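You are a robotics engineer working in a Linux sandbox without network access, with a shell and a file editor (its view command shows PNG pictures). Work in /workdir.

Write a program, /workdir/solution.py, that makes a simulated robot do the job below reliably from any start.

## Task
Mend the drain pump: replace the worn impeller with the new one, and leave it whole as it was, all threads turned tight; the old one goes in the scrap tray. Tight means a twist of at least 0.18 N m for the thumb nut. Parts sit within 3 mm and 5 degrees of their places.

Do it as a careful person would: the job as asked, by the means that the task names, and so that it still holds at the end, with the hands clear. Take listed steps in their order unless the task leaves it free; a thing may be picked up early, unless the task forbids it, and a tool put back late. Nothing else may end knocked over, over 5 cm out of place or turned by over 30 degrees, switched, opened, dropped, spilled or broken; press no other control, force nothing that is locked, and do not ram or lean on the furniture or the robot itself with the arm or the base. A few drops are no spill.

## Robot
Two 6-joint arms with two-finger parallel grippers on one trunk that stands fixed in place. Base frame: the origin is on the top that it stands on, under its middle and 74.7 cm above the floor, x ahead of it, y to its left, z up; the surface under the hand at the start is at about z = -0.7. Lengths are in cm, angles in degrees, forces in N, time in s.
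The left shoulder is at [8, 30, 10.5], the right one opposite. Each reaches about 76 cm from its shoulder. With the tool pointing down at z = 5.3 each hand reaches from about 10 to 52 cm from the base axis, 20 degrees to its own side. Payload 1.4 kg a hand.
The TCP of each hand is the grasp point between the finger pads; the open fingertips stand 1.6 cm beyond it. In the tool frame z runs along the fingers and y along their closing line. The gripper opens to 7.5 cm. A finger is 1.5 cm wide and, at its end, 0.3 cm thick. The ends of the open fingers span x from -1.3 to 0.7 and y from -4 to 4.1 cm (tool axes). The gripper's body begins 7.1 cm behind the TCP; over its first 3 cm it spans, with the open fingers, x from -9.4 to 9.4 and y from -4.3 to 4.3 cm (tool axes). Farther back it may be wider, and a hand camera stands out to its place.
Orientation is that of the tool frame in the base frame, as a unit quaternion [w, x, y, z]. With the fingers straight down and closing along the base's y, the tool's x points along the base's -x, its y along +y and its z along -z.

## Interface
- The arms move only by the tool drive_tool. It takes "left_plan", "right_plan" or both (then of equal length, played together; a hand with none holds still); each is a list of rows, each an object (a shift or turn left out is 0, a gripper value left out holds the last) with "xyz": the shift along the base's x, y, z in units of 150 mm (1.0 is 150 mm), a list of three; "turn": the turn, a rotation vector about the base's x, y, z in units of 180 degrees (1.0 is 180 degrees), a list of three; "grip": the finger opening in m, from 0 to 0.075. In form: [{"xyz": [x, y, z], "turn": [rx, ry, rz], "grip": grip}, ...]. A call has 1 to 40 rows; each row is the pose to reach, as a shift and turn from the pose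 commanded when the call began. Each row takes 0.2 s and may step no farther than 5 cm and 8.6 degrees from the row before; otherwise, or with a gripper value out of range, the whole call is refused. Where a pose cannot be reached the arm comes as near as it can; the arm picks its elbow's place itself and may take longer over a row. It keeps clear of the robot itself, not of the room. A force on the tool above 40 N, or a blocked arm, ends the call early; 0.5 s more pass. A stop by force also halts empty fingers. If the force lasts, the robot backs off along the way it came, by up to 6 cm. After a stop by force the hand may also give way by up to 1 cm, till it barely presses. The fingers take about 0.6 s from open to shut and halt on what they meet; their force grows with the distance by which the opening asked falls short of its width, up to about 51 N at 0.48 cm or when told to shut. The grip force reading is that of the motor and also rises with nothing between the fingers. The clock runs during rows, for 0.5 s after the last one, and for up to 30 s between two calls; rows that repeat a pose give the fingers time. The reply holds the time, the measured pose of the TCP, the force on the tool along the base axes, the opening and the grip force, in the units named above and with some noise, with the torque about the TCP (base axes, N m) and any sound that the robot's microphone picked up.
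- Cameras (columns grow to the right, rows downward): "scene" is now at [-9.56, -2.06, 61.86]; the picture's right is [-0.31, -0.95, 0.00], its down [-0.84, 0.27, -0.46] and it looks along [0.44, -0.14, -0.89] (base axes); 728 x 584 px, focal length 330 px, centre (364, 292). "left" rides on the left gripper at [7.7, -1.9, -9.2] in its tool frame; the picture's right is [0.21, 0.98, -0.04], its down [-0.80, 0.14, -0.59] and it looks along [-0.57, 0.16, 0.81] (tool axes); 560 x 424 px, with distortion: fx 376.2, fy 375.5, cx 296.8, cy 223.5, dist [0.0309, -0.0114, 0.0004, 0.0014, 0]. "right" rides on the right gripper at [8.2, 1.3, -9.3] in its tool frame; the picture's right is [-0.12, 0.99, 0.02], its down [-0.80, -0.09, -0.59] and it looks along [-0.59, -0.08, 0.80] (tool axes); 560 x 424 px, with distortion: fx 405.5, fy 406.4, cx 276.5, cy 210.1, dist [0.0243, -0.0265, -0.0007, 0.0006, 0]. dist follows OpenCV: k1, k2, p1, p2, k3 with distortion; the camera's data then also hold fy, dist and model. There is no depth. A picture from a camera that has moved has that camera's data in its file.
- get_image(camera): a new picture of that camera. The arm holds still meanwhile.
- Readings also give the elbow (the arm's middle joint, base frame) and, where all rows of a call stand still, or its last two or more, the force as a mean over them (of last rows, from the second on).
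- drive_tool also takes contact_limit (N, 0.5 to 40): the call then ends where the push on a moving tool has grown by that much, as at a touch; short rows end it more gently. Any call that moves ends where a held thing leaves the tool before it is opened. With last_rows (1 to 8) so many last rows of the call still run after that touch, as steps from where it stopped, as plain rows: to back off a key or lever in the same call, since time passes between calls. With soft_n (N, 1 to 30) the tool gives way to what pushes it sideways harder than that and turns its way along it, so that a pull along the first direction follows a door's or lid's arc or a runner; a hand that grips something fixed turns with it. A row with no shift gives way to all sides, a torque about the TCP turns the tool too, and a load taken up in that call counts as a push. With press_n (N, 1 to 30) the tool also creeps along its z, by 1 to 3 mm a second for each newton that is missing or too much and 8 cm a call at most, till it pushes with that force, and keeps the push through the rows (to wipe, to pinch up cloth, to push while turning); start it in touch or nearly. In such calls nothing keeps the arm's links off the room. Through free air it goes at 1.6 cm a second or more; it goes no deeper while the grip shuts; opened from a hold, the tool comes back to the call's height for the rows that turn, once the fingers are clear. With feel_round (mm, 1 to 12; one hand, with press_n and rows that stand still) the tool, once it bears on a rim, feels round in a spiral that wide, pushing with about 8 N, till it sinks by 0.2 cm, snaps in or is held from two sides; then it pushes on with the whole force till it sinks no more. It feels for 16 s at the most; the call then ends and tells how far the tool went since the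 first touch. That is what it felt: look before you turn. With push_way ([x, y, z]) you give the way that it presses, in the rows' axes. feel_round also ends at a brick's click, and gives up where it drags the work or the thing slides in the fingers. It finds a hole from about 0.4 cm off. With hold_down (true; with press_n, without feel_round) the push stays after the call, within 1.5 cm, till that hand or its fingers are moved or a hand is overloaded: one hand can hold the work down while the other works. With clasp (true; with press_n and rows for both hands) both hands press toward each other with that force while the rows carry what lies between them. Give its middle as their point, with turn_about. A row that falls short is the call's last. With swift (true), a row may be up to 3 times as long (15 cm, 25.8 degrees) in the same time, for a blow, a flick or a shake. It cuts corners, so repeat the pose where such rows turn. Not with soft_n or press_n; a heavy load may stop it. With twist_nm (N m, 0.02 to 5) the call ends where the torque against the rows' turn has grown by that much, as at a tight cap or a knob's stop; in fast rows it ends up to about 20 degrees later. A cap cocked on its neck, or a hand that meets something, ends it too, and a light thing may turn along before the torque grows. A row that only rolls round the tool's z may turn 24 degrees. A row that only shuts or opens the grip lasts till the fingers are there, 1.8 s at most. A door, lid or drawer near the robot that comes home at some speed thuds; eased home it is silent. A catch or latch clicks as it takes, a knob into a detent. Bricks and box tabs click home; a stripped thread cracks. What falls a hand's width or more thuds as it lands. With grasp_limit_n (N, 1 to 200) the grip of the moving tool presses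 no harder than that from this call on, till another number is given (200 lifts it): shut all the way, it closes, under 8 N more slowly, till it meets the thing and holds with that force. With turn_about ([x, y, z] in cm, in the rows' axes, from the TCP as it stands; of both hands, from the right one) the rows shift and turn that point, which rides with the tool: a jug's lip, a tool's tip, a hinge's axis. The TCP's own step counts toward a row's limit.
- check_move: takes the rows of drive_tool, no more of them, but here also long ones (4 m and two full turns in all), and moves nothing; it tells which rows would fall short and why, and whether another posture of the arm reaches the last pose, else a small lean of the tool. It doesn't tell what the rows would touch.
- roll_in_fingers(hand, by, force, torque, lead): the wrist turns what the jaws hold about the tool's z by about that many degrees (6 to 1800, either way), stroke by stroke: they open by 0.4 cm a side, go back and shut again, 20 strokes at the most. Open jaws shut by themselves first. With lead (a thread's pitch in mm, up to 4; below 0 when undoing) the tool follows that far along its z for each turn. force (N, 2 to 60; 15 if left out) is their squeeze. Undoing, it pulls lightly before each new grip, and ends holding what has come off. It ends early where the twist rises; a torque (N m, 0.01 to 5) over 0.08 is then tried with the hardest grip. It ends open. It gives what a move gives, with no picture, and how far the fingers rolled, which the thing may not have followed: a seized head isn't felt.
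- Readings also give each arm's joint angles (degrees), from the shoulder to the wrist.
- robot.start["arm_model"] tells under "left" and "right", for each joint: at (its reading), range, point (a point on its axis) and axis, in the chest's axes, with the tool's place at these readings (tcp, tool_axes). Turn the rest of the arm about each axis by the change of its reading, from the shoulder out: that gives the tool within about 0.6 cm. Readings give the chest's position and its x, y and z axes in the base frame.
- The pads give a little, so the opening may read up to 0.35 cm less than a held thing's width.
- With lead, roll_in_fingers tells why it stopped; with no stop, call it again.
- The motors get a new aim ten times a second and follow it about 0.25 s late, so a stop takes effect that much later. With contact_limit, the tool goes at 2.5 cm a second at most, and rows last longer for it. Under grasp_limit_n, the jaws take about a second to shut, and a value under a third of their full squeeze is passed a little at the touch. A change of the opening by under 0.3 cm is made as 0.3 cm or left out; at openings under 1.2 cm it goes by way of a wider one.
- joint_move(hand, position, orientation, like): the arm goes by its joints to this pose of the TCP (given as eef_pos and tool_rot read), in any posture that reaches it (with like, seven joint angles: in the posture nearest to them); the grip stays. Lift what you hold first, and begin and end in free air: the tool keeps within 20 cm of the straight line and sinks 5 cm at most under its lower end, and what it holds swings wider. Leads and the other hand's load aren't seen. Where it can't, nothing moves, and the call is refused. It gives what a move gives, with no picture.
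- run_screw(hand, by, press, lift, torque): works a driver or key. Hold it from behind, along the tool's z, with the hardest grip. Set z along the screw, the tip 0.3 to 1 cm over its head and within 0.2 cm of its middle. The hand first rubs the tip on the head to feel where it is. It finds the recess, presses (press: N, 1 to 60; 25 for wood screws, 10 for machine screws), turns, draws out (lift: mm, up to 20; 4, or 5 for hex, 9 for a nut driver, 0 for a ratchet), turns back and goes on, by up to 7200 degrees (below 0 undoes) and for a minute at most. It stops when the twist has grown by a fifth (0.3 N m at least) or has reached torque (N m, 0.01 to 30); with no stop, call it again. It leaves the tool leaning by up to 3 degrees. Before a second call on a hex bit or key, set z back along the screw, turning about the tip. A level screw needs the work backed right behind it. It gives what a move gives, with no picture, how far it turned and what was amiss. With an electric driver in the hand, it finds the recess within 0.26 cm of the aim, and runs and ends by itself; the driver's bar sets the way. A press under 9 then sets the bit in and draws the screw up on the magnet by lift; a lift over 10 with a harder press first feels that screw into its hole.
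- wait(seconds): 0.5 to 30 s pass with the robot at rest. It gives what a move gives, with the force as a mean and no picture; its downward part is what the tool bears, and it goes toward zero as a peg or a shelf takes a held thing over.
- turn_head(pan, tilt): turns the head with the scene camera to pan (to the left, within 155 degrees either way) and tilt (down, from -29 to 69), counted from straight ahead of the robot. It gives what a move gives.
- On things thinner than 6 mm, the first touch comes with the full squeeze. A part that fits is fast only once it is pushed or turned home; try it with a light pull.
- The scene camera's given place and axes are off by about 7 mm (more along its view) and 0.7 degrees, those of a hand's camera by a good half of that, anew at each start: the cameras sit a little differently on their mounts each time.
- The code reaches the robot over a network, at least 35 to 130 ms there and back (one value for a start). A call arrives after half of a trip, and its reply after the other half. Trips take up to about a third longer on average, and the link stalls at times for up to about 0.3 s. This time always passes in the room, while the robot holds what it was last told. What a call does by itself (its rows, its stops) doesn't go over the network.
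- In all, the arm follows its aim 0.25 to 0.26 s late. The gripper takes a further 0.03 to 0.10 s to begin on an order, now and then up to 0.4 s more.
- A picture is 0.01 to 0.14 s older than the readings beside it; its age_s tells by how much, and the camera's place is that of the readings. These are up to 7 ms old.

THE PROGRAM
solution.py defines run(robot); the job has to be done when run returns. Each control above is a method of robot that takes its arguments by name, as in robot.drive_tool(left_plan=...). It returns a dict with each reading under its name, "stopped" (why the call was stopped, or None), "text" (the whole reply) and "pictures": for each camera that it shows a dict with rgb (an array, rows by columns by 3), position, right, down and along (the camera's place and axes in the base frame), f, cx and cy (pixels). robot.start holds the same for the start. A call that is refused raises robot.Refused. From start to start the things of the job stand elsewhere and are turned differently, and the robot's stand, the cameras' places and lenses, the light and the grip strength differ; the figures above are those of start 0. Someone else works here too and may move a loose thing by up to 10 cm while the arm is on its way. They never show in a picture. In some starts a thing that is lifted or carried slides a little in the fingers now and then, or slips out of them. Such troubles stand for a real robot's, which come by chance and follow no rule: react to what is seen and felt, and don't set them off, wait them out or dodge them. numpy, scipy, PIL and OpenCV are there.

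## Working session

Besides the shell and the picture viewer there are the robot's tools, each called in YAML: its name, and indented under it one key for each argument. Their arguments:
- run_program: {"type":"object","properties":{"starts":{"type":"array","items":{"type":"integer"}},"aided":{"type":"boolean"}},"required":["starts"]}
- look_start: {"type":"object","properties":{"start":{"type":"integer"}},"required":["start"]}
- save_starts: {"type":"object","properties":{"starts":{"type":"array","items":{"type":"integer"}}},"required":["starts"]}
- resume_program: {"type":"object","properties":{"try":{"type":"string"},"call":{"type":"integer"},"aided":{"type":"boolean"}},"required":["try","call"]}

Start 0 reads:
time_s: 0.0
left_eef_pos: [39.8, 29.64, 11.28]
left_tool_rot: [-0.005, 0.0, 1.0, -0.002]
left_ft_force: [0.4, 0.4, -0.6]
left_wrist_torque: [-0.02, 0.01, 0.0]
left_finger_gap: 7.5
left_finger_force: 0.0
left_joint angles: [0.4, 25.3, 0.0, 76.5, 78.9, 89.8, 0.5]
left_elbow: [19.29, 29.9, 34.39]
right_eef_pos: [30.35, -29.67, 12.53]
right_tool_rot: [-0.01, -0.001, 1.0, 0.003]
right_ft_force: [0.0, 1.1, -0.4]
right_wrist_torque: [0.04, 0.03, -0.02]
right_finger_gap: 7.5
right_finger_force: 0.1
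right_joint angles: [0.5, 4.4, 0.0, 100.2, 76.6, 89.7, 0.4]
right_elbow: [10.0, -29.99, 36.8]
chest position: [-0.02, 0.0, 10.49]
chest axes: [[1.0, 0.0, 0.0], [0.0, 1.0, 0.0], [0.0, 0.0, 1.0]]
head pan, tilt: [-17.8, 62.4]
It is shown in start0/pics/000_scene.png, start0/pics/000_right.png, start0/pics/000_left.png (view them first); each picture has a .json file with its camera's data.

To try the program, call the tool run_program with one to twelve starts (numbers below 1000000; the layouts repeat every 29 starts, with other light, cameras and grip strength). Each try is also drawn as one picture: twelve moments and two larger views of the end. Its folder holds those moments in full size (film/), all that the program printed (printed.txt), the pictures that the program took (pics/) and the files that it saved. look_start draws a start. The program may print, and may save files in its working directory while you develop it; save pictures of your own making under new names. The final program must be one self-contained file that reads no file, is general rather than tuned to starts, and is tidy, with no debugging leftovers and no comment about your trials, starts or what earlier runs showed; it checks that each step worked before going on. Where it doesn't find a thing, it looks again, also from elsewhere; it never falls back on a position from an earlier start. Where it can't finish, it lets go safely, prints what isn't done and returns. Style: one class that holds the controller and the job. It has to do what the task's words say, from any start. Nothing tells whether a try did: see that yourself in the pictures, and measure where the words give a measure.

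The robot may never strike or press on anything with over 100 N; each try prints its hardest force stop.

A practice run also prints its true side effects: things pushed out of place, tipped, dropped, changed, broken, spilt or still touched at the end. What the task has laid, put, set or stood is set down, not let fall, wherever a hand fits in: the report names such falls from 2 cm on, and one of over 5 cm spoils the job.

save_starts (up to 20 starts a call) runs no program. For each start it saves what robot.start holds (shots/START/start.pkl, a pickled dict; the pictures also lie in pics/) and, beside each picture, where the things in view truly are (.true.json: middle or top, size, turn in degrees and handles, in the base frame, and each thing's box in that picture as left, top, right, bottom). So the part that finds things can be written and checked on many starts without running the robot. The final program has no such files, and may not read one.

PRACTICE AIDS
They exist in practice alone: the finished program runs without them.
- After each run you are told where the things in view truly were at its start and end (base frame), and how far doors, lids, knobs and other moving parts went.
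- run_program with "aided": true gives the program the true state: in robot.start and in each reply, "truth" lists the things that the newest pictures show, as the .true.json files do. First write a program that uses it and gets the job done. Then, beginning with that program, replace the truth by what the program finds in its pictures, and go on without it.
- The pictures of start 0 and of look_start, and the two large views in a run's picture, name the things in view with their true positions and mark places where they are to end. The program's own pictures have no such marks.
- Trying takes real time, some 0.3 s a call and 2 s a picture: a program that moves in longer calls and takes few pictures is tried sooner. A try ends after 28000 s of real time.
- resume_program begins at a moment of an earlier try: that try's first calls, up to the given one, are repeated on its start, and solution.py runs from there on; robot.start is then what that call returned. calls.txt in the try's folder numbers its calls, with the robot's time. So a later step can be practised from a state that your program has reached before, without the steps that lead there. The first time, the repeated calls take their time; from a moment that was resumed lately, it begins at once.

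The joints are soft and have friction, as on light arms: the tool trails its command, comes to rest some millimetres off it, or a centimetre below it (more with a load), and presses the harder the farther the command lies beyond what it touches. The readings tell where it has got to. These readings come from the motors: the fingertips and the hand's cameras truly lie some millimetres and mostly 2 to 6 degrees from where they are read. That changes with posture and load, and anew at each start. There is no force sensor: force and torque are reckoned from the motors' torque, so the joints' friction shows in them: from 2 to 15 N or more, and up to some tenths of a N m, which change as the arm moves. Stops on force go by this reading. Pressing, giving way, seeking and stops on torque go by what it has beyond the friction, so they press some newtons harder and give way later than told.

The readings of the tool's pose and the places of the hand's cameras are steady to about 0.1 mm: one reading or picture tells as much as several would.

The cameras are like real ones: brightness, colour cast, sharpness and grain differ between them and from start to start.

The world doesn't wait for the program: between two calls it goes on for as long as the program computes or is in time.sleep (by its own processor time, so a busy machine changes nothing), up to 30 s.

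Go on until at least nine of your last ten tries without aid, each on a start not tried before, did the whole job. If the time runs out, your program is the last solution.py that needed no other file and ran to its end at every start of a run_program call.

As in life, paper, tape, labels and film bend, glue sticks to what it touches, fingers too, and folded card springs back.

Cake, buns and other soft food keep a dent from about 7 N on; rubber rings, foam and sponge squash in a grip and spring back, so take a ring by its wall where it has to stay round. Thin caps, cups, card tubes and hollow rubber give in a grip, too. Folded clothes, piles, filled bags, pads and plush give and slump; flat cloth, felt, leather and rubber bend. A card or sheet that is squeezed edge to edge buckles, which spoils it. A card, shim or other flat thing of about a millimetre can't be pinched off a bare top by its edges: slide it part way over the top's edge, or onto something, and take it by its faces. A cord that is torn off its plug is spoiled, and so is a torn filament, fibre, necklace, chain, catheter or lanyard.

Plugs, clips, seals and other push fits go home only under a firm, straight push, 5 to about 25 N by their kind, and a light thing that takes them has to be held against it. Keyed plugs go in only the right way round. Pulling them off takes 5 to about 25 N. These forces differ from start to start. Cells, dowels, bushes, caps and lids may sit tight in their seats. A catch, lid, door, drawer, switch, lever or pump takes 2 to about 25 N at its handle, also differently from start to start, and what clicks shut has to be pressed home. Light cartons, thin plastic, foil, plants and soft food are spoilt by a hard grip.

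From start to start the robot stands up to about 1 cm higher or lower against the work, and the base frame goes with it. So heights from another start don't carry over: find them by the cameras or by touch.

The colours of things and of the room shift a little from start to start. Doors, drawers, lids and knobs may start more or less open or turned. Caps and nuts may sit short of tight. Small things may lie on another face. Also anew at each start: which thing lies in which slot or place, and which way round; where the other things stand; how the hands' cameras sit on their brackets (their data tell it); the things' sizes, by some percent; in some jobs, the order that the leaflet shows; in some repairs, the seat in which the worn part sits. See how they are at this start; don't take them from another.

```bash
cd /workdir; ls -laR . | head -50; cat start0/pics/*.json
```

```text
.:
total 16
drwxr-xr-x  4 agent agent 4096 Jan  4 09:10 .
drwxr-xr-x 22 root  root  4096 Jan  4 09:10 ..
drwxr-xr-x  2 agent agent 4096 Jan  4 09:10 pics
drwxr-xr-x  3 agent agent 4096 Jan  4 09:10 start0

./pics:
total 8
drwxr-xr-x 2 agent agent 4096 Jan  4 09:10 .
drwxr-xr-x 4 agent agent 4096 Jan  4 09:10 ..

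./start0:
total 12
drwxr-xr-x 3 agent agent 4096 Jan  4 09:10 .
drwxr-xr-x 4 agent agent 4096 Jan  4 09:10 ..
drwxr-xr-x 2 agent agent 4096 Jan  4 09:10 pics

./start0/pics:
total 1276
drwxr-xr-x 2 agent agent   4096 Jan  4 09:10 .
drwxr-xr-x 3 agent agent   4096 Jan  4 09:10 ..
-rw-r--r-- 1 agent agent    271 Jan  1  1970 000_left.json
-rw-r--r-- 1 agent agent 319065 Jan  1  1970 000_left.png
-rw-r--r-- 1 agent agent    275 Jan  1  1970 000_right.json
-rw-r--r-- 1 agent agent 312922 Jan  1  1970 000_right.png
-rw-r--r-- 1 agent agent    194 Jan  1  1970 000_scene.json
-rw-r--r-- 1 agent agent 647240 Jan  1  1970 000_scene.png
{"position": [32.22, 27.86, 20.46], "right": [-0.2042, 0.978, 0.042], "down": [0.8012, 0.1424, 0.5811], "along": [0.5623, 0.1524, -0.8128], "f": 376.2, "cx": 296.8, "cy": 223.5, "fy": 375.5, "dist": [0.0309, -0.0114, 0.0004, 0.0014, 0], "model": "radial", "age_s": 0.053}{"position": [22.39, -28.42, 22.09], "right": [0.118, 0.9929, -0.0141], "down": [0.8122, -0.0884, 0.5768], "along": [0.5715, -0.0795, -0.8168], "f": 405.5, "cx": 276.5, "cy": 210.1, "fy": 406.4, "dist": [0.0243, -0.0265, -0.0007, 0.0006, 0], "model": "radial", "age_s": 0.05}{"position": [-9.56, -2.06, 61.86], "right": [-0.3052, -0.9523, 0.0], "down": [-0.8436, 0.2703, -0.464], "along": [0.4419, -0.1416, -0.8858], "f": 330.4, "cx": 364.0, "cy": 292.0, "age_s": 0.05}
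```

View /workdir/start0/pics/000_scene.png

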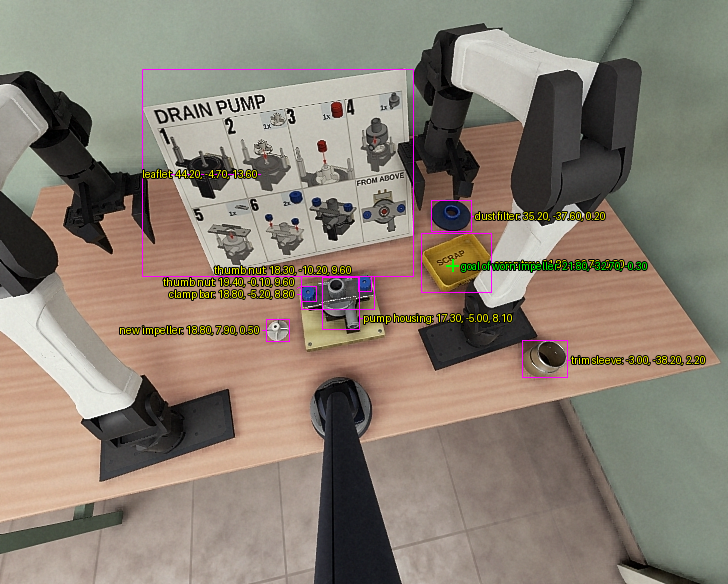

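View /workdir/start0/pics/000_right.png

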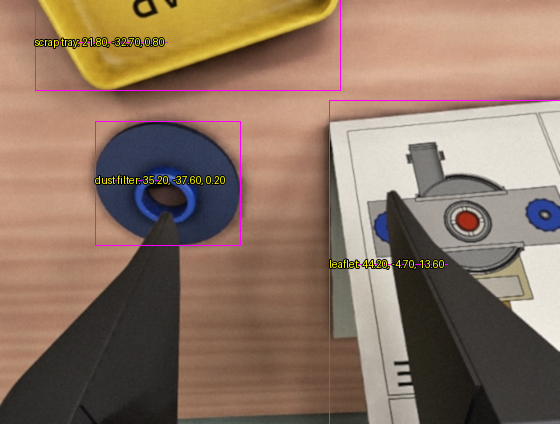

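View /workdir/start0/pics/000_left.png

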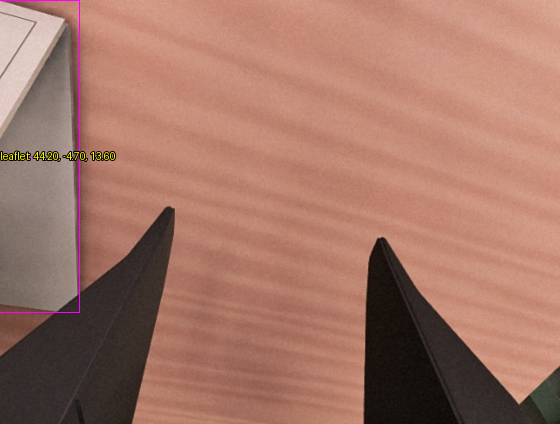

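save_starts:
  starts: [0,1,2,3,4,5,6,7,8,9,10,11,12,13,14,15,16,17,18,19]

```text
shots/0: start.pkl, pics/000_scene.true.json, pics/000_right.true.json, pics/000_left.true.json
shots/1: start.pkl, pics/000_scene.true.json, pics/000_right.true.json, pics/000_left.true.json
shots/2: start.pkl, pics/000_scene.true.json, pics/000_right.true.json, pics/000_left.true.json
shots/3: start.pkl, pics/000_scene.true.json, pics/000_right.true.json, pics/000_left.true.json
shots/4: start.pkl, pics/000_scene.true.json, pics/000_right.true.json, pics/000_left.true.json
shots/5: start.pkl, pics/000_scene.true.json, pics/000_right.true.json, pics/000_left.true.json
shots/6: start.pkl, pics/000_scene.true.json, pics/000_right.true.json, pics/000_left.true.json
shots/7: start.pkl, pics/000_scene.true.json, pics/000_right.true.json, pics/000_left.true.json
shots/8: start.pkl, pics/000_scene.true.json, pics/000_right.true.json, pics/000_left.true.json
shots/9: start.pkl, pics/000_scene.true.json, pics/000_right.true.json, pics/000_left.true.json
shots/10: start.pkl, pics/000_scene.true.json, pics/000_right.true.json, pics/000_left.true.json
shots/11: start.pkl, pics/000_scene.true.json, pics/000_right.true.json, pics/000_left.true.json
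shots/12: start.pkl, pics/000_scene.true.json, pics/000_right.true.json, pics/000_left.true.json
shots/13: start.pkl, pics/000_scene.true.json, pics/000_right.true.json, pics/000_left.true.json
shots/14: start.pkl, pics/000_scene.true.json, pics/000_right.true.json, pics/000_left.true.json
shots/15: start.pkl, pics/000_scene.true.json, pics/000_right.true.json, pics/000_left.true.json
shots/16: start.pkl, pics/000_scene.true.json, pics/000_right.true.json, pics/000_left.true.json
shots/17: start.pkl, pics/000_scene.true.json, pics/000_right.true.json, pics/000_left.true.json
shots/18: start.pkl, pics/000_scene.true.json, pics/000_right.true.json, pics/000_left.true.json
shots/19: start.pkl, pics/000_scene.true.json, pics/000_right.true.json, pics/000_left.true.json
```

```bash
cd /workdir; nproc; free -g; python3 -c "import cv2, numpy, scipy; print(cv2.__version__, numpy.__version__, scipy.__version__)"; python3 --version; pip list 2>/dev/null | head -60
```

```text
2
               total        used        free      shared  buff/cache   available
Mem:               3           0           3           0           0           3
Swap:              0           0           0
4.12.0 2.3.5 1.16.1
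Python 3.13.15
```

```bash
cd /workdir; ls -R shots/0; cat shots/0/pics/000_scene.true.json; echo; python3 -c "
import pickle
d=pickle.load(open('shots/0/start.pkl','rb'))
for k,v in d.items():
    if k=='pictures':
        for c,p in v.items():
            print(c,{a:(b.shape if hasattr(b,'shape') else b) for a,b in p.items()})
    else: print(k,repr(v))
"
```

```text
shots/0:
pics
start.pkl

shots/0/pics:
000_left.json
000_left.png
000_left.true.json
000_right.json
000_right.png
000_right.true.json
000_scene.json
000_scene.png
000_scene.true.json
{"time_s": 0.0, "things": [{"name": "new impeller", "centre": [18.8, 7.9, 0.5], "size": [4.3, 4.3, 2.3], "yaw": -106.0, "tilt": 0, "foot_top_z": [-0.7, 1.7], "box": [266, 319, 289, 341]}, {"name": "pump housing", "centre": [17.3, -5.0, 8.1], "size": [6.7, 9.8, 6.1], "yaw": -97.0, "tilt": 0, "foot_top_z": [5.0, 11.1], "box": [322, 277, 359, 329]}, {"name": "clamp bar", "centre": [18.8, -5.2, 8.8], "size": [12.9, 4.1, 1.3], "yaw": -97.0, "tilt": 0, "foot_top_z": [8.1, 9.4], "box": [301, 276, 374, 309]}, {"name": "thumb nut", "centre": [19.4, -0.1, 9.6], "size": [2.4, 2.4, 1.9], "yaw": 3.0, "tilt": 0, "foot_top_z": [8.7, 10.5], "box": [301, 286, 316, 301]}, {"name": "thumb nut", "centre": [18.3, -10.2, 9.6], "size": [2.4, 2.4, 1.9], "yaw": -112.0, "tilt": 0, "foot_top_z": [8.7, 10.6], "box": [358, 276, 371, 291]}, {"name": "scrap", "top": [21.8, -32.7, -0.3], "size": [12.4, 9.4], "yaw": -82.0}, {"name": "scrap tray", "centre": [21.8, -32.7, 0.8], "size": [13.0, 10.0, 3.0], "yaw": -82.0, "tilt": 0, "foot_top_z": [-0.7, 2.3], "box": [421, 233, 491, 292]}, {"name": "dust filter", "centre": [35.2, -37.6, 0.2], "size": [9.4, 9.4, 1.7], "yaw": -97.0, "tilt": 0, "foot_top_z": [-0.7, 1.0], "box": [431, 200, 471, 231]}, {"name": "leaflet",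 "centre": [44.2, -4.7, 13.6], "size": [45.3, 20.8, 28.6], "yaw": -94.0, "tilt": 0, "foot_top_z": [-0.7, 27.9], "box": [142, 69, 413, 276]}, {"name": "trim sleeve", "centre": [-3.0, -38.2, 2.2], "size": [5.6, 5.6, 5.8], "yaw": -97.0, "tilt": 0, "foot_top_z": [-0.7, 5.1], "box": [522, 340, 567, 377]}]}
stopped None
text 'time_s: 0.0\nleft_eef_pos: [39.8, 29.64, 11.28]\nleft_tool_rot: [-0.005, 0.0, 1.0, -0.002]\nleft_ft_force: [0.4, 0.4, -0.6]\nleft_wrist_torque: [-0.02, 0.01, 0.0]\nleft_finger_gap: 7.5\nleft_finger_force: 0.0\nleft_joint angles: [0.4, 25.3, 0.0, 76.5, 78.9, 89.8, 0.5]\nleft_elbow: [19.29, 29.9, 34.39]\nright_eef_pos: [30.35, -29.67, 12.53]\nright_tool_rot: [-0.01, -0.001, 1.0, 0.003]\nright_ft_force: [0.0, 1.1, -0.4]\nright_wrist_torque: [0.04, 0.03, -0.02]\nright_finger_gap: 7.5\nright_finger_force: 0.1\nright_joint angles: [0.5, 4.4, 0.0, 100.2, 76.6, 89.7, 0.4]\nright_elbow: [10.0, -29.99, 36.8]\nchest position: [-0.02, 0.0, 10.49]\nchest axes: [[1.0, 0.0, 0.0], [0.0, 1.0, 0.0], [0.0, 0.0, 1.0]]\nhead pan, tilt: [-17.8, 62.4]'
time_s 0.0
left_eef_pos [39.8, 29.64, 11.28]
left_tool_rot [-0.005, 0.0, 1.0, -0.002]
left_ft_force [0.4, 0.4, -0.6]
left_wrist_torque [-0.02, 0.01, 0.0]
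left_finger_gap 7.5
left_finger_force 0.0
left_joint angles [0.4, 25.3, 0.0, 76.5, 78.9, 89.8, 0.5]
left_elbow [19.29, 29.9, 34.39]
right_eef_pos [30.35, -29.67, 12.53]
right_tool_rot [-0.01, -0.001, 1.0, 0.003]
right_ft_force [0.0, 1.1, -0.4]
right_wrist_torque [0.04, 0.03, -0.02]
right_finger_gap 7.5
right_finger_force 0.1
right_joint angles [0.5, 4.4, 0.0, 100.2, 76.6, 89.7, 0.4]
right_elbow [10.0, -29.99, 36.8]
chest position [-0.02, 0.0, 10.49]
chest axes [[1.0, 0.0, 0.0], [0.0, 1.0, 0.0], [0.0, 0.0, 1.0]]
head pan, tilt [-17.8, 62.4]
scene {'position': (3,), 'right': (3,), 'down': (3,), 'along': (3,), 'f': 330.4, 'cx': 364.0, 'cy': 292.0, 'age_s': 0.05, 'rgb': (584, 728, 3)}
right {'position': (3,), 'right': (3,), 'down': (3,), 'along': (3,), 'f': 405.5, 'cx': 276.5, 'cy': 210.1, 'fy': 406.4, 'dist': (5,), 'model': 'radial', 'age_s': 0.05, 'rgb': (424, 560, 3)}
left {'position': (3,), 'right': (3,), 'down': (3,), 'along': (3,), 'f': 376.2, 'cx': 296.8, 'cy': 223.5, 'fy': 375.5, 'dist': (5,), 'model': 'radial', 'age_s': 0.053, 'rgb': (424, 560, 3)}
arm_model {'left': {'at': [0.45, 25.26, 0.01, 76.51, 78.87, 89.79, 0.46], 'range': [[-148.0, 173.0], [-88.0, 118.0], [0.0, 0.0], [2.0, 175.0], [-88.0, 88.0], [2.0, 178.0], [-118.0, 118.0]], 'point': [[6.0, 30.0, -4.09], [8.0, 29.98, 0.0], [8.0, 29.98, 0.0], [19.27, 29.89, 23.88], [44.48, 29.7, 24.75], [48.34, 29.67, 17.31], [44.35, 29.69, 13.82]], 'axis': [[0.0, 0.0, -1.0], [0.0078, 1.0, 0.0], [0.0, 0.0, 0.0], [0.0078, 1.0, 0.0], [0.0078, 1.0, 0.0], [0.9999, -0.0078, -0.0112], [0.0113, 0.0035, 0.9999]], 'slides': [False, False, False, False, False, False, False], 'tcp': [39.8, 29.64, 0.77], 'tool_axes': [[-0.9999, -0.0003, 0.0113], [-0.0003, 1.0, -0.0035], [-0.0113, -0.0035, -0.9999]]}, 'right': {'at': [0.48, 4.43, 0.0, 100.15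, 76.63, 89.72, 0.39], 'range': [[-148.0, 173.0], [-88.0, 118.0], [0.0, 0.0], [2.0, 175.0], [-88.0, 88.0], [2.0, 178.0], [-118.0, 118.0]], 'point': [[6.0, -30.0, -4.09], [8.0, -29.98, 0.0], [8.0, -29.98, 0.0], [10.04, -29.96, 26.32], [35.26, -29.75, 25.96], [39.05, -29.72, 18.48], [35.03, -29.74, 15.04]], 'axis': [[0.0, 0.0, 1.0], [-0.0084, 1.0, 0.0], [0.0, 0.0, 0.0], [-0.0084, 1.0, 0.0], [-0.0084, 1.0, 0.0], [-0.9997, -0.0084, 0.0211], [-0.0211, 0.0046, -0.9998]], 'slides': [False, False, False, False, False, False, False], 'tcp': [30.35, -29.69, 2.03], 'tool_axes': [[-0.9998, -0.0015, 0.0211], [-0.0014, 1.0, 0.0047], [-0.0211, 0.0046, -0.9998]]}}
```

save_starts:
  starts: [20,21,22,23,24,25,26,27,28,29,30,31,32,33,34,35,36,37,38,39]

```text
shots/20: start.pkl, pics/000_scene.true.json, pics/000_right.true.json, pics/000_left.true.json
shots/21: start.pkl, pics/000_scene.true.json, pics/000_right.true.json, pics/000_left.true.json
shots/22: start.pkl, pics/000_scene.true.json, pics/000_right.true.json, pics/000_left.true.json
shots/23: start.pkl, pics/000_scene.true.json, pics/000_right.true.json, pics/000_left.true.json
shots/24: start.pkl, pics/000_scene.true.json, pics/000_right.true.json, pics/000_left.true.json
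shots/25: start.pkl, pics/000_scene.true.json, pics/000_right.true.json, pics/000_left.true.json
shots/26: start.pkl, pics/000_scene.true.json, pics/000_right.true.json, pics/000_left.true.json
shots/27: start.pkl, pics/000_scene.true.json, pics/000_right.true.json, pics/000_left.true.json
shots/28: start.pkl, pics/000_scene.true.json, pics/000_right.true.json, pics/000_left.true.json
shots/29: start.pkl, pics/000_scene.true.json, pics/000_right.true.json, pics/000_left.true.json
shots/30: start.pkl, pics/000_scene.true.json, pics/000_right.true.json, pics/000_left.true.json
shots/31: start.pkl, pics/000_scene.true.json, pics/000_right.true.json, pics/000_left.true.json
shots/32: start.pkl, pics/000_scene.true.json, pics/000_right.true.json, pics/000_left.true.json
shots/33: start.pkl, pics/000_scene.true.json, pics/000_right.true.json, pics/000_left.true.json
shots/34: start.pkl, pics/000_scene.true.json, pics/000_right.true.json, pics/000_left.true.json
shots/35: start.pkl, pics/000_scene.true.json, pics/000_right.true.json, pics/000_left.true.json
shots/36: start.pkl, pics/000_scene.true.json, pics/000_right.true.json, pics/000_left.true.json
shots/37: start.pkl, pics/000_scene.true.json, pics/000_right.true.json, pics/000_left.true.json
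shots/38: start.pkl, pics/000_scene.true.json, pics/000_right.true.json, pics/000_left.true.json
shots/39: start.pkl, pics/000_scene.true.json, pics/000_right.true.json, pics/000_left.true.json
```

```bash
cd /workdir; mkdir -p tmp; python3 -c "
import json,pickle
for s in range(40):
    t=json.load(open(f'shots/{s}/pics/000_scene.true.json'))['things']
    d=pickle.load(open(f'shots/{s}/start.pkl','rb'))
    print(s, 'head',d['head pan, tilt'],'L',d['left_eef_pos'],'R',d['right_eef_pos'], 'cam',d['pictures']['scene']['position'], d['pictures']['scene']['f'])
    for x in t:
        if x['name']=='scrap':continue
        print('    ',x['name'],x.get('centre'),x['size'],x['yaw'],x.get('tilt'),x.get('foot_top_z'))
" > tmp/all.txt; head -150 tmp/all.txt
python3 -c "
from PIL import Image
im=Image.open('shots/0/pics/000_scene.png').crop((130,60,430,370)).resize((1200,1240),Image.LANCZOS); im.save('tmp/a.png')
W=Image.new('RGB',(728*3,584*3))
for i in range(9): W.paste(Image.open(f'shots/{i+1}/pics/000_scene.png'),(728*(i%3),584*(i//3)))
W.save('tmp/b.png')
"
```

```text
0 head [-17.8, 62.4] L [39.8, 29.64, 11.28] R [30.35, -29.67, 12.53] cam [-9.56 -2.06 61.86] 330.4
     new impeller [18.8, 7.9, 0.5] [4.3, 4.3, 2.3] -106.0 0 [-0.7, 1.7]
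     pump housing [17.3, -5.0, 8.1] [6.7, 9.8, 6.1] -97.0 0 [5.0, 11.1]
     clamp bar [18.8, -5.2, 8.8] [12.9, 4.1, 1.3] -97.0 0 [8.1, 9.4]
     thumb nut [19.4, -0.1, 9.6] [2.4, 2.4, 1.9] 3.0 0 [8.7, 10.5]
     thumb nut [18.3, -10.2, 9.6] [2.4, 2.4, 1.9] -112.0 0 [8.7, 10.6]
     scrap tray [21.8, -32.7, 0.8] [13.0, 10.0, 3.0] -82.0 0 [-0.7, 2.3]
     dust filter [35.2, -37.6, 0.2] [9.4, 9.4, 1.7] -97.0 0 [-0.7, 1.0]
     leaflet [44.2, -4.7, 13.6] [45.3, 20.8, 28.6] -94.0 0 [-0.7, 27.9]
     trim sleeve [-3.0, -38.2, 2.2] [5.6, 5.6, 5.8] -97.0 0 [-0.7, 5.1]
1 head [-23.2, 62.4] L [39.6, 29.6, 12.08] R [30.42, -29.81, 12.55] cam [-9.78 -2.67 61.86] 335.6
     new impeller [10.9, -2.1, 0.2] [4.1, 4.1, 2.3] 164.0 0 [-0.9, 1.3]
     pump housing [19.7, -14.2, 7.6] [6.5, 9.5, 5.8] -85.0 0 [4.6, 10.5]
     clamp bar [21.2, -14.1, 8.3] [12.4, 4.0, 1.2] -85.0 0 [7.7, 8.9]
     thumb nut [20.8, -9.2, 9.1] [2.4, 2.4, 1.8] 155.0 0 [8.2, 10.0]
     thumb nut [21.5, -19.0, 9.1] [2.4, 2.4, 1.8] -115.0 0 [8.2, 10.0]
     scrap tray [29.0, -37.8, 0.6] [13.0, 10.0, 3.0] -91.0 0 [-0.9, 2.1]
     dust filter [48.7, -46.0, -0.1] [9.4, 9.4, 1.7] -23.0 0 [-0.9, 0.8]
     leaflet [48.1, -3.7, 13.3] [45.1, 20.7, 28.5] -97.0 0 [-0.9, 27.6]
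     trim sleeve [4.3, -48.3, 2.0] [5.6, 5.6, 5.8] -36.0 0 [-0.9, 4.9]
2 head [-27.8, 68.8] L [39.28, 29.63, 12.69] R [39.23, -30.14, 13.02] cam [-10.79  -2.75  61.16] 289.6
     new impeller [0.8, 9.5, 1.3] [4.6, 4.6, 2.5] -104.0 0 [0.0, 2.5]
     pump housing [12.9, -8.8, 9.2] [7.2, 10.5, 6.5] -86.0 0 [6.0, 12.4]
     clamp bar [14.5, -8.7, 10.0] [13.8, 4.4, 1.4] -86.0 0 [9.3, 10.7]
     thumb nut [14.2, -3.3, 10.9] [2.6, 2.6, 2.0] -38.0 0 [9.9, 11.9]
     thumb nut [14.9, -14.1, 10.9] [2.6, 2.6, 2.0] 92.0 0 [9.9, 11.9]
     dust filter [36.4, -38.4, 0.9] [9.4, 9.4, 1.7] -103.0 0 [0.0, 1.7]
     scrap tray [21.8, -36.3, 1.5] [13.0, 10.0, 3.0] -90.0 0 [0.0, 3.0]
     leaflet [39.0, -3.5, 12.8] [40.6, 18.6, 25.7] -101.0 0 [0.0, 25.7]
     trim sleeve [-0.2, -42.0, 2.9] [5.6, 5.6, 5.8] -100.0 0 [0.0, 5.8]
3 head [19.8, 61.4] L [30.5, 29.65, 12.61] R [39.62, -29.66, 12.12] cam [-9.51  2.34 61.99] 371.8
     new impeller [22.5, 37.2, 0.5] [4.5, 4.5, 2.5] -124.0 0 [-0.7, 1.8]
     pump housing [17.4, 14.7, 8.4] [7.1, 10.3, 6.4] -88.0 0 [5.2, 11.6]
     clamp bar [19.0, 14.7, 9.2] [13.6, 4.3, 1.3] -88.0 0 [8.5, 9.8]
     thumb nut [18.8, 20.1, 10.0] [2.6, 2.6, 2.0] 112.0 0 [9.1, 11.0]
     thumb nut [19.2, 9.4, 10.0] [2.6, 2.6, 2.0] 8.0 0 [9.0, 11.0]
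     dust filter [38.7, -20.1, 0.1] [9.4, 9.4, 1.7] -33.0 0 [-0.7, 1.0]
     leaflet [48.6, 17.3, 13.4] [44.7, 20.5, 28.2] -88.0 0 [-0.7, 27.5]
     scrap tray [25.6, -10.6, 0.8] [13.0, 10.0, 3.0] -83.0 0 [-0.7, 2.3]
     trim sleeve [7.5, -13.4, 2.2] [5.6, 5.6, 5.8] -78.0 0 [-0.7, 5.1]
4 head [-29.5, 59.7] L [39.82, 29.65, 11.58] R [39.63, -29.63, 12.13] cam [-9.76 -3.53 62.08] 311.2
     new impeller [17.3, 5.3, 0.9] [4.2, 4.2, 2.3] -124.0 0 [-0.3, 2.0]
     pump housing [17.5, -10.6, 8.3] [6.6, 9.6, 5.9] -83.0 0 [5.3, 11.3]
     clamp bar [19.0, -10.4, 9.0] [12.6, 4.0, 1.2] -83.0 0 [8.4, 9.7]
     thumb nut [18.4, -5.5, 9.9] [2.4, 2.4, 1.8] 158.0 0 [8.9, 10.8]
     thumb nut [19.6, -15.4, 9.8] [2.4, 2.4, 1.8] -83.0 0 [8.9, 10.7]
     dust filter [48.2, -40.1, 0.6] [9.4, 9.4, 1.7] -99.0 0 [-0.3, 1.4]
     scrap tray [27.9, -37.5, 1.2] [13.0, 10.0, 3.0] -79.0 0 [-0.3, 2.7]
     leaflet [41.1, 1.1, 13.2] [42.8, 19.6, 27.0] -100.0 0 [-0.3, 26.8]
     trim sleeve [3.2, -45.5, 2.6] [5.6, 5.6, 5.8] -109.0 0 [-0.3, 5.5]
5 head [-34.7, 56.6] L [29.72, 24.37, 12.75] R [39.69, -29.64, 12.18] cam [-9.84 -4.27 62.58] 371.5
     new impeller [30.3, -21.8, 0.5] [4.1, 4.1, 2.3] -130.0 0 [-0.6, 1.6]
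     pump housing [27.7, -35.7, 7.9] [6.5, 9.4, 5.8] -49.0 0 [4.9, 10.8]
     clamp bar [28.8, -34.7, 8.6] [12.4, 3.9, 1.2] -49.0 0 [7.9, 9.2]
     thumb nut [25.6, -31.0, 9.3] [2.3, 2.3, 1.8] -49.0 0 [8.4, 10.2]
     thumb nut [32.1, -38.4, 9.4] [2.3, 2.3, 1.8] -155.0 0 [8.5, 10.3]
     scrap tray [39.5, -45.2, 0.9] [13.0, 10.0, 3.0] 38.0 0 [-0.6, 2.4]
     leaflet [47.1, -9.8, 12.8] [42.6, 19.5, 26.9] -37.0 0 [-0.6, 26.3]
     dust filter [72.9, -42.1, 0.2] [9.4, 9.4, 1.7] 8.0 0 [-0.6, 1.1]
     trim sleeve [42.1, -67.3, 2.3] [5.6, 5.6, 5.8] -2.0 0 [-0.6, 5.2]
6 head [-27.5, 54.2] L [39.85, 29.61, 11.08] R [39.62, -29.68, 12.15] cam [-9.1  -3.59 62.9 ] 337.4
     new impeller [9.0, -11.3, 0.4] [4.1, 4.1, 2.2] -160.0 0 [-0.7, 1.5]
     pump housing [19.2, -11.0, 7.7] [6.5, 9.4, 5.8] -79.0 0 [4.8, 10.6]
     clamp bar [20.6, -10.8, 8.4] [12.4, 3.9, 1.2] -79.0 0 [7.8, 9.0]
     thumb nut [19.8, -6.0, 9.3] [2.3, 2.3, 1.8] 51.0 0 [8.4, 10.2]
     thumb nut [21.5, -15.6, 9.3] [2.3, 2.3, 1.8] -35.0 0 [8.4, 10.2]
     scrap tray [30.9, -37.9, 0.8] [13.0, 10.0, 3.0] -76.0 0 [-0.7, 2.3]
     dust filter [51.5, -35.5, 0.1] [9.4, 9.4, 1.7] -58.0 0 [-0.7, 1.0]
     leaflet [38.8, -1.2, 11.7] [39.4, 18.1, 24.9] -64.0 0 [-0.7, 24.2]
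     trim sleeve [12.4, -44.6, 2.2] [5.6, 5.6, 5.8] -100.0 0 [-0.7, 5.1]
7 head [-14.3, 66.6] L [30.48, 29.67, 12.66] R [39.62, -29.61, 12.16] cam [-10.    -1.54  61.38] 323.9
     new impeller [26.9, 20.0, 0.4] [4.1, 4.1, 2.3] 129.0 0 [-0.8, 1.5]
     pump housing [15.6, 10.1, 7.7] [6.5, 9.5, 5.8] -98.0 0 [4.8, 10.6]
     clamp bar [17.0, 9.9, 8.4] [12.4, 4.0, 1.2] -98.0 0 [7.8, 9.1]
     thumb nut [17.7, 14.8, 9.3] [2.4, 2.4, 1.8] -179.0 0 [8.4, 10.2]
     thumb nut [16.4, 5.1, 9.2] [2.4, 2.4, 1.8] -98.0 0 [8.3, 10.1]
     dust filter [35.3, -27.9, 0.1] [9.4, 9.4, 1.7] -50.0 0 [-0.8, 0.9]
     leaflet [46.5, 15.9, 13.3] [44.6, 20.5, 28.2] -96.0 0 [-0.8, 27.4]
     scrap tray [19.0, -15.2, 0.7] [13.0, 10.0, 3.0] -92.0 0 [-0.8, 2.2]
8 head [-18.6, 68.8] L [39.71, 29.63, 12.24] R [28.99, -37.42, 12.77] cam [-10.43  -1.88  61.16] 297.7
     new impeller [8.7, 0.0, 0.3] [4.5, 4.5, 2.5] -6.0 0 [-0.9, 1.6]
     pump housing [16.6, -14.8, 8.2] [7.1, 10.3, 6.4] -89.0 0 [5.0, 11.4]
     clamp bar [18.2, -14.7, 9.0] [13.5, 4.3, 1.3] -89.0 0 [8.3, 9.6]
     thumb nut [18.2, -9.4, 9.8] [2.6, 2.6, 1.9] -6.0 0 [8.8, 10.8]
     thumb nut [18.3, -20.1, 9.8] [2.6, 2.6, 1.9] 32.0 0 [8.8, 10.8]
     scrap tray [25.1, -41.6, 0.6] [13.0, 10.0, 3.0] -103.0 0 [-0.9, 2.1]
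     dust filter [43.1, -49.6, 0.0] [9.4, 9.4, 1.7] -22.0 0 [-0.9, 0.8]
     leaflet [38.1, -9.4, 13.3] [44.8, 20.6, 28.3] -88.0 0 [-0.9, 27.4]
     trim sleeve [-1.5, -49.7, 2.0] [5.6, 5.6, 5.8] -119.0 0 [-0.9, 4.9]
9 head [-28.0, 65.8] L [39.71, 29.61, 12.41] R [39.77, -30.02, 12.92] cam [-10.43  -2.96  61.48] 373.2
     new impeller [11.1, 1.5, 0.9] [4.6, 4.6, 2.5] 67.0 0 [-0.3, 2.2]
     pump housing [13.4, -13.6, 8.9] [7.2, 10.5, 6.5] -96.0 0 [5.6, 12.1]
     clamp bar [15.0, -13.8, 9.7] [13.8, 4.4, 1.4] -96.0 0 [9.0, 10.3]
     thumb nut [15.7, -8.4, 10.6] [2.6, 2.6, 2.0] -129.0 0 [9.6, 11.6]
     thumb nut [14.4, -19.2, 10.6] [2.6, 2.6, 2.0] -147.0 0 [9.6, 11.6]
     dust filter [39.2, -49.8, 0.5] [9.4, 9.4, 1.7] -65.0 0 [-0.3, 1.4]
     leaflet [43.2, -7.2, 12.3] [40.1, 18.4, 25.3] -114.0 0 [-0.3, 25.0]
     scrap tray [17.7, -42.2, 1.2] [13.0, 10.0, 3.0] -93.0 0 [-0.3, 2.7]
10 head [-44.3, 49.8] L [39.69, 29.65, 11.68] R [18.85, -62.85, 12.14] cam [-10.09  -5.76  63.52] 339.6
     new impeller [30.7, -15.9, 0.8] [4.3, 4.3, 2.3] -102.0 0 [-0.4, 2.0]
     pump housing [21.4, -34.2, 8.4] [6.7, 9.8, 6.1] -84.0 0 [5.3, 11.4]
     clamp bar [22.9, -34.1, 9.1] [12.9, 4.1, 1.3] -84.0 0 [8.4, 9.7]
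     thumb nut [22.4, -29.0, 9.9] [2.4, 2.4, 1.9] -84.0 0 [8.9, 10.8]
     thumb nut [23.5, -39.1, 9.9] [2.4, 2.4, 1.9] -152.0 0 [9.0, 10.9]
     trim sleeve [10.6, -64.3, 2.5] [5.6, 5.6, 5.8] -101.0 0 [-0.4, 5.4]
     scrap tray [31.5, -58.4, 1.1] [13.0, 10.0, 3.0] -90.0 0 [-0.4, 2.6]
     dust filter [54.8, -66.5, 0.5] [9.4, 9.4, 1.7] -57.0 0 [-0.4, 1.3]
11 head [11.5, 57.4] L [39.68, 29.61, 12.91] R [39.64, -29.66, 12.46] cam [-8.75  1.47 62.48] 292.4
     new impeller [36.9, 15.4, 0.7] [4.3, 4.3, 2.4] -58.0 0 [-0.5, 1.9]
     pump housing [19.7, 12.0, 8.3] [6.8, 9.9, 6.1] -101.0 0 [5.2, 11.4]
     clamp bar [21.2, 11.7, 9.0] [13.0, 4.1, 1.3] -101.0 0 [8.4, 9.7]
     thumb nut [22.2, 16.8, 9.9] [2.5, 2.5, 1.9] 11.0 0 [8.9, 10.8]
     thumb nut [20.3, 6.7, 9.8] [2.5, 2.5, 1.9] -101.0 0 [8.9, 10.8]
     dust filter [35.1, -28.3, 0.3] [9.4, 9.4, 1.7] -71.0 0 [-0.5, 1.2]
     leaflet [52.8, 7.8, 13.6] [44.7, 20.5, 28.3] -100.0 0 [-0.5, 27.8]
     scrap tray [22.5, -14.0, 1.0] [13.0, 10.0, 3.0] -97.0 0 [-0.5, 2.5]
     trim sleeve [2.6, -16.6, 2.4] [5.6, 5.6, 5.8] -101.0 0 [-0.5, 5.3]
12 head [-30.8, 65.0] L [39.61, 29.63, 11.66] R [39.6, -29.66, 12.14] cam [-10.49  -3.28  61.55] 283.6
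     new impeller [11.8, -19.3, 0.7] [4.1, 4.1, 2.2] 136.0 0 [-0.4, 1.8]
     pump housing [20.1, -12.6, 8.0] [6.4, 9.3, 5.7] -76.0 0 [5.1, 10.8]
     clamp bar [21.6, -12.3, 8.7] [12.2, 3.9, 1.2] -76.0 0 [8.0, 9.3]
     thumb nut [20.4, -7.6, 9.4] [2.3, 2.3, 1.8] 58.0 0 [8.5, 10.3]
     thumb nut [22.8, -16.9, 9.4] [2.3, 2.3, 1.8] -76.0 0 [8.5, 10.3]
     scrap tray [33.5, -35.7, 1.1] [13.0, 10.0, 3.0] -75.0 0 [-0.4, 2.6]
     dust filter [55.1, -35.7, 0.4] [9.4, 9.4, 1.7] -60.0 0 [-0.4, 1.3]
     leaflet [41.6, -0.5, 12.4] [40.7, 18.7, 25.7] -71.0 0 [-0.4, 25.3]
     trim sleeve [14.2, -46.3, 2.5] [5.6, 5.6, 5.8] -49.0 0 [-0.4, 5.4]
13 head [-28.9, 63.1] L [39.66, 29.83, 11.66] R [39.42, -29.63, 12.29] cam [-10.16  -3.23  61.77] 283.1
     new impeller [15.1, -22.6, 0.7] [4.1, 4.1, 2.2] 55.0 0 [-0.4, 1.8]
     pump housing [18.5, -9.5, 7.9] [6.4, 9.3, 5.7] -80.0 0 [5.0, 10.8]
     clamp bar [19.9, -9.2, 8.6] [12.2, 3.9, 1.2] -80.0 0 [8.0, 9.2]
     thumb nut [19.1, -4.5, 9.3] [2.3, 2.3, 1.8] -80.0 0 [8.5, 10.2]
     thumb nut [20.7, -14.0, 9.3] [2.3, 2.3, 1.8] -80.0 0 [8.5, 10.2]
     dust filter [45.5, -32.2, 0.4] [9.4, 9.4, 1.7] -100.0 0 [-0.4, 1.3]
     scrap tray [30.6, -35.8, 1.1] [13.0, 10.0, 3.0] -72.0 0 [-0.4, 2.6]
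     leaflet [44.4, 1.5, 12.7] [41.5, 19.1, 26.2] -61.0 0 [-0.4, 25.8]
     trim sleeve [5.8, -46.1, 2.5] [5.6, 5.6, 5.8] -38.0 0 [-0.4, 5.4]
14 head [16.0, 62.2] L [39.68, 29.62, 13.34] R [39.38, -29.65, 12.61] cam [-9.48  1.87 61.88] 362.8
     new impeller [13.8, 6.3, 0.5] [4.6, 4.6, 2.5] 113.0 0 [-0.7, 1.8]
     pump housing [17.6, 17.2, 8.5] [7.2, 10.5, 6.5] -93.0 0 [5.2, 11.7]
     clamp bar [19.2, 17.1, 9.3] [13.8, 4.4, 1.4] -93.0 0 [8.6, 10.0]
     thumb nut [19.5, 22.5, 10.2] [2.6, 2.6, 2.0] 79.0 0 [9.2, 11.1]
     thumb nut [18.9, 11.7, 10.1] [2.6, 2.6, 2.0] -93.0 0 [9.1, 11.1]
     leaflet [48.5, 24.0, 13.1] [43.8, 20.1, 27.7] -110.0 0 [-0.7, 26.9]
     dust filter [40.5, -18.8, 0.1] [9.4, 9.4, 1.7] -64.0 0 [-0.7, 1.0]
     scrap tray [23.1, -12.2, 0.8] [13.0, 10.0, 3.0] -84.0 0 [-0.7, 2.3]
     trim sleeve [-0.9, -14.5, 2.2] [5.6, 5.6, 5.8] -83.0 0 [-0.7, 5.1]
15 head [15.7, 68.8] L [30.42, 29.68, 13.41] R [39.86, -29.7, 12.71] cam [-10.34   1.59  61.16] 320.2
     new impeller [13.9, 5.3, 0.7] [4.1, 4.1, 2.2] -96.0 0 [-0.4, 1.8]
     pump housing [13.1, 16.9, 8.0] [6.4, 9.3, 5.7] -91.0 0 [5.1, 10.9]
```

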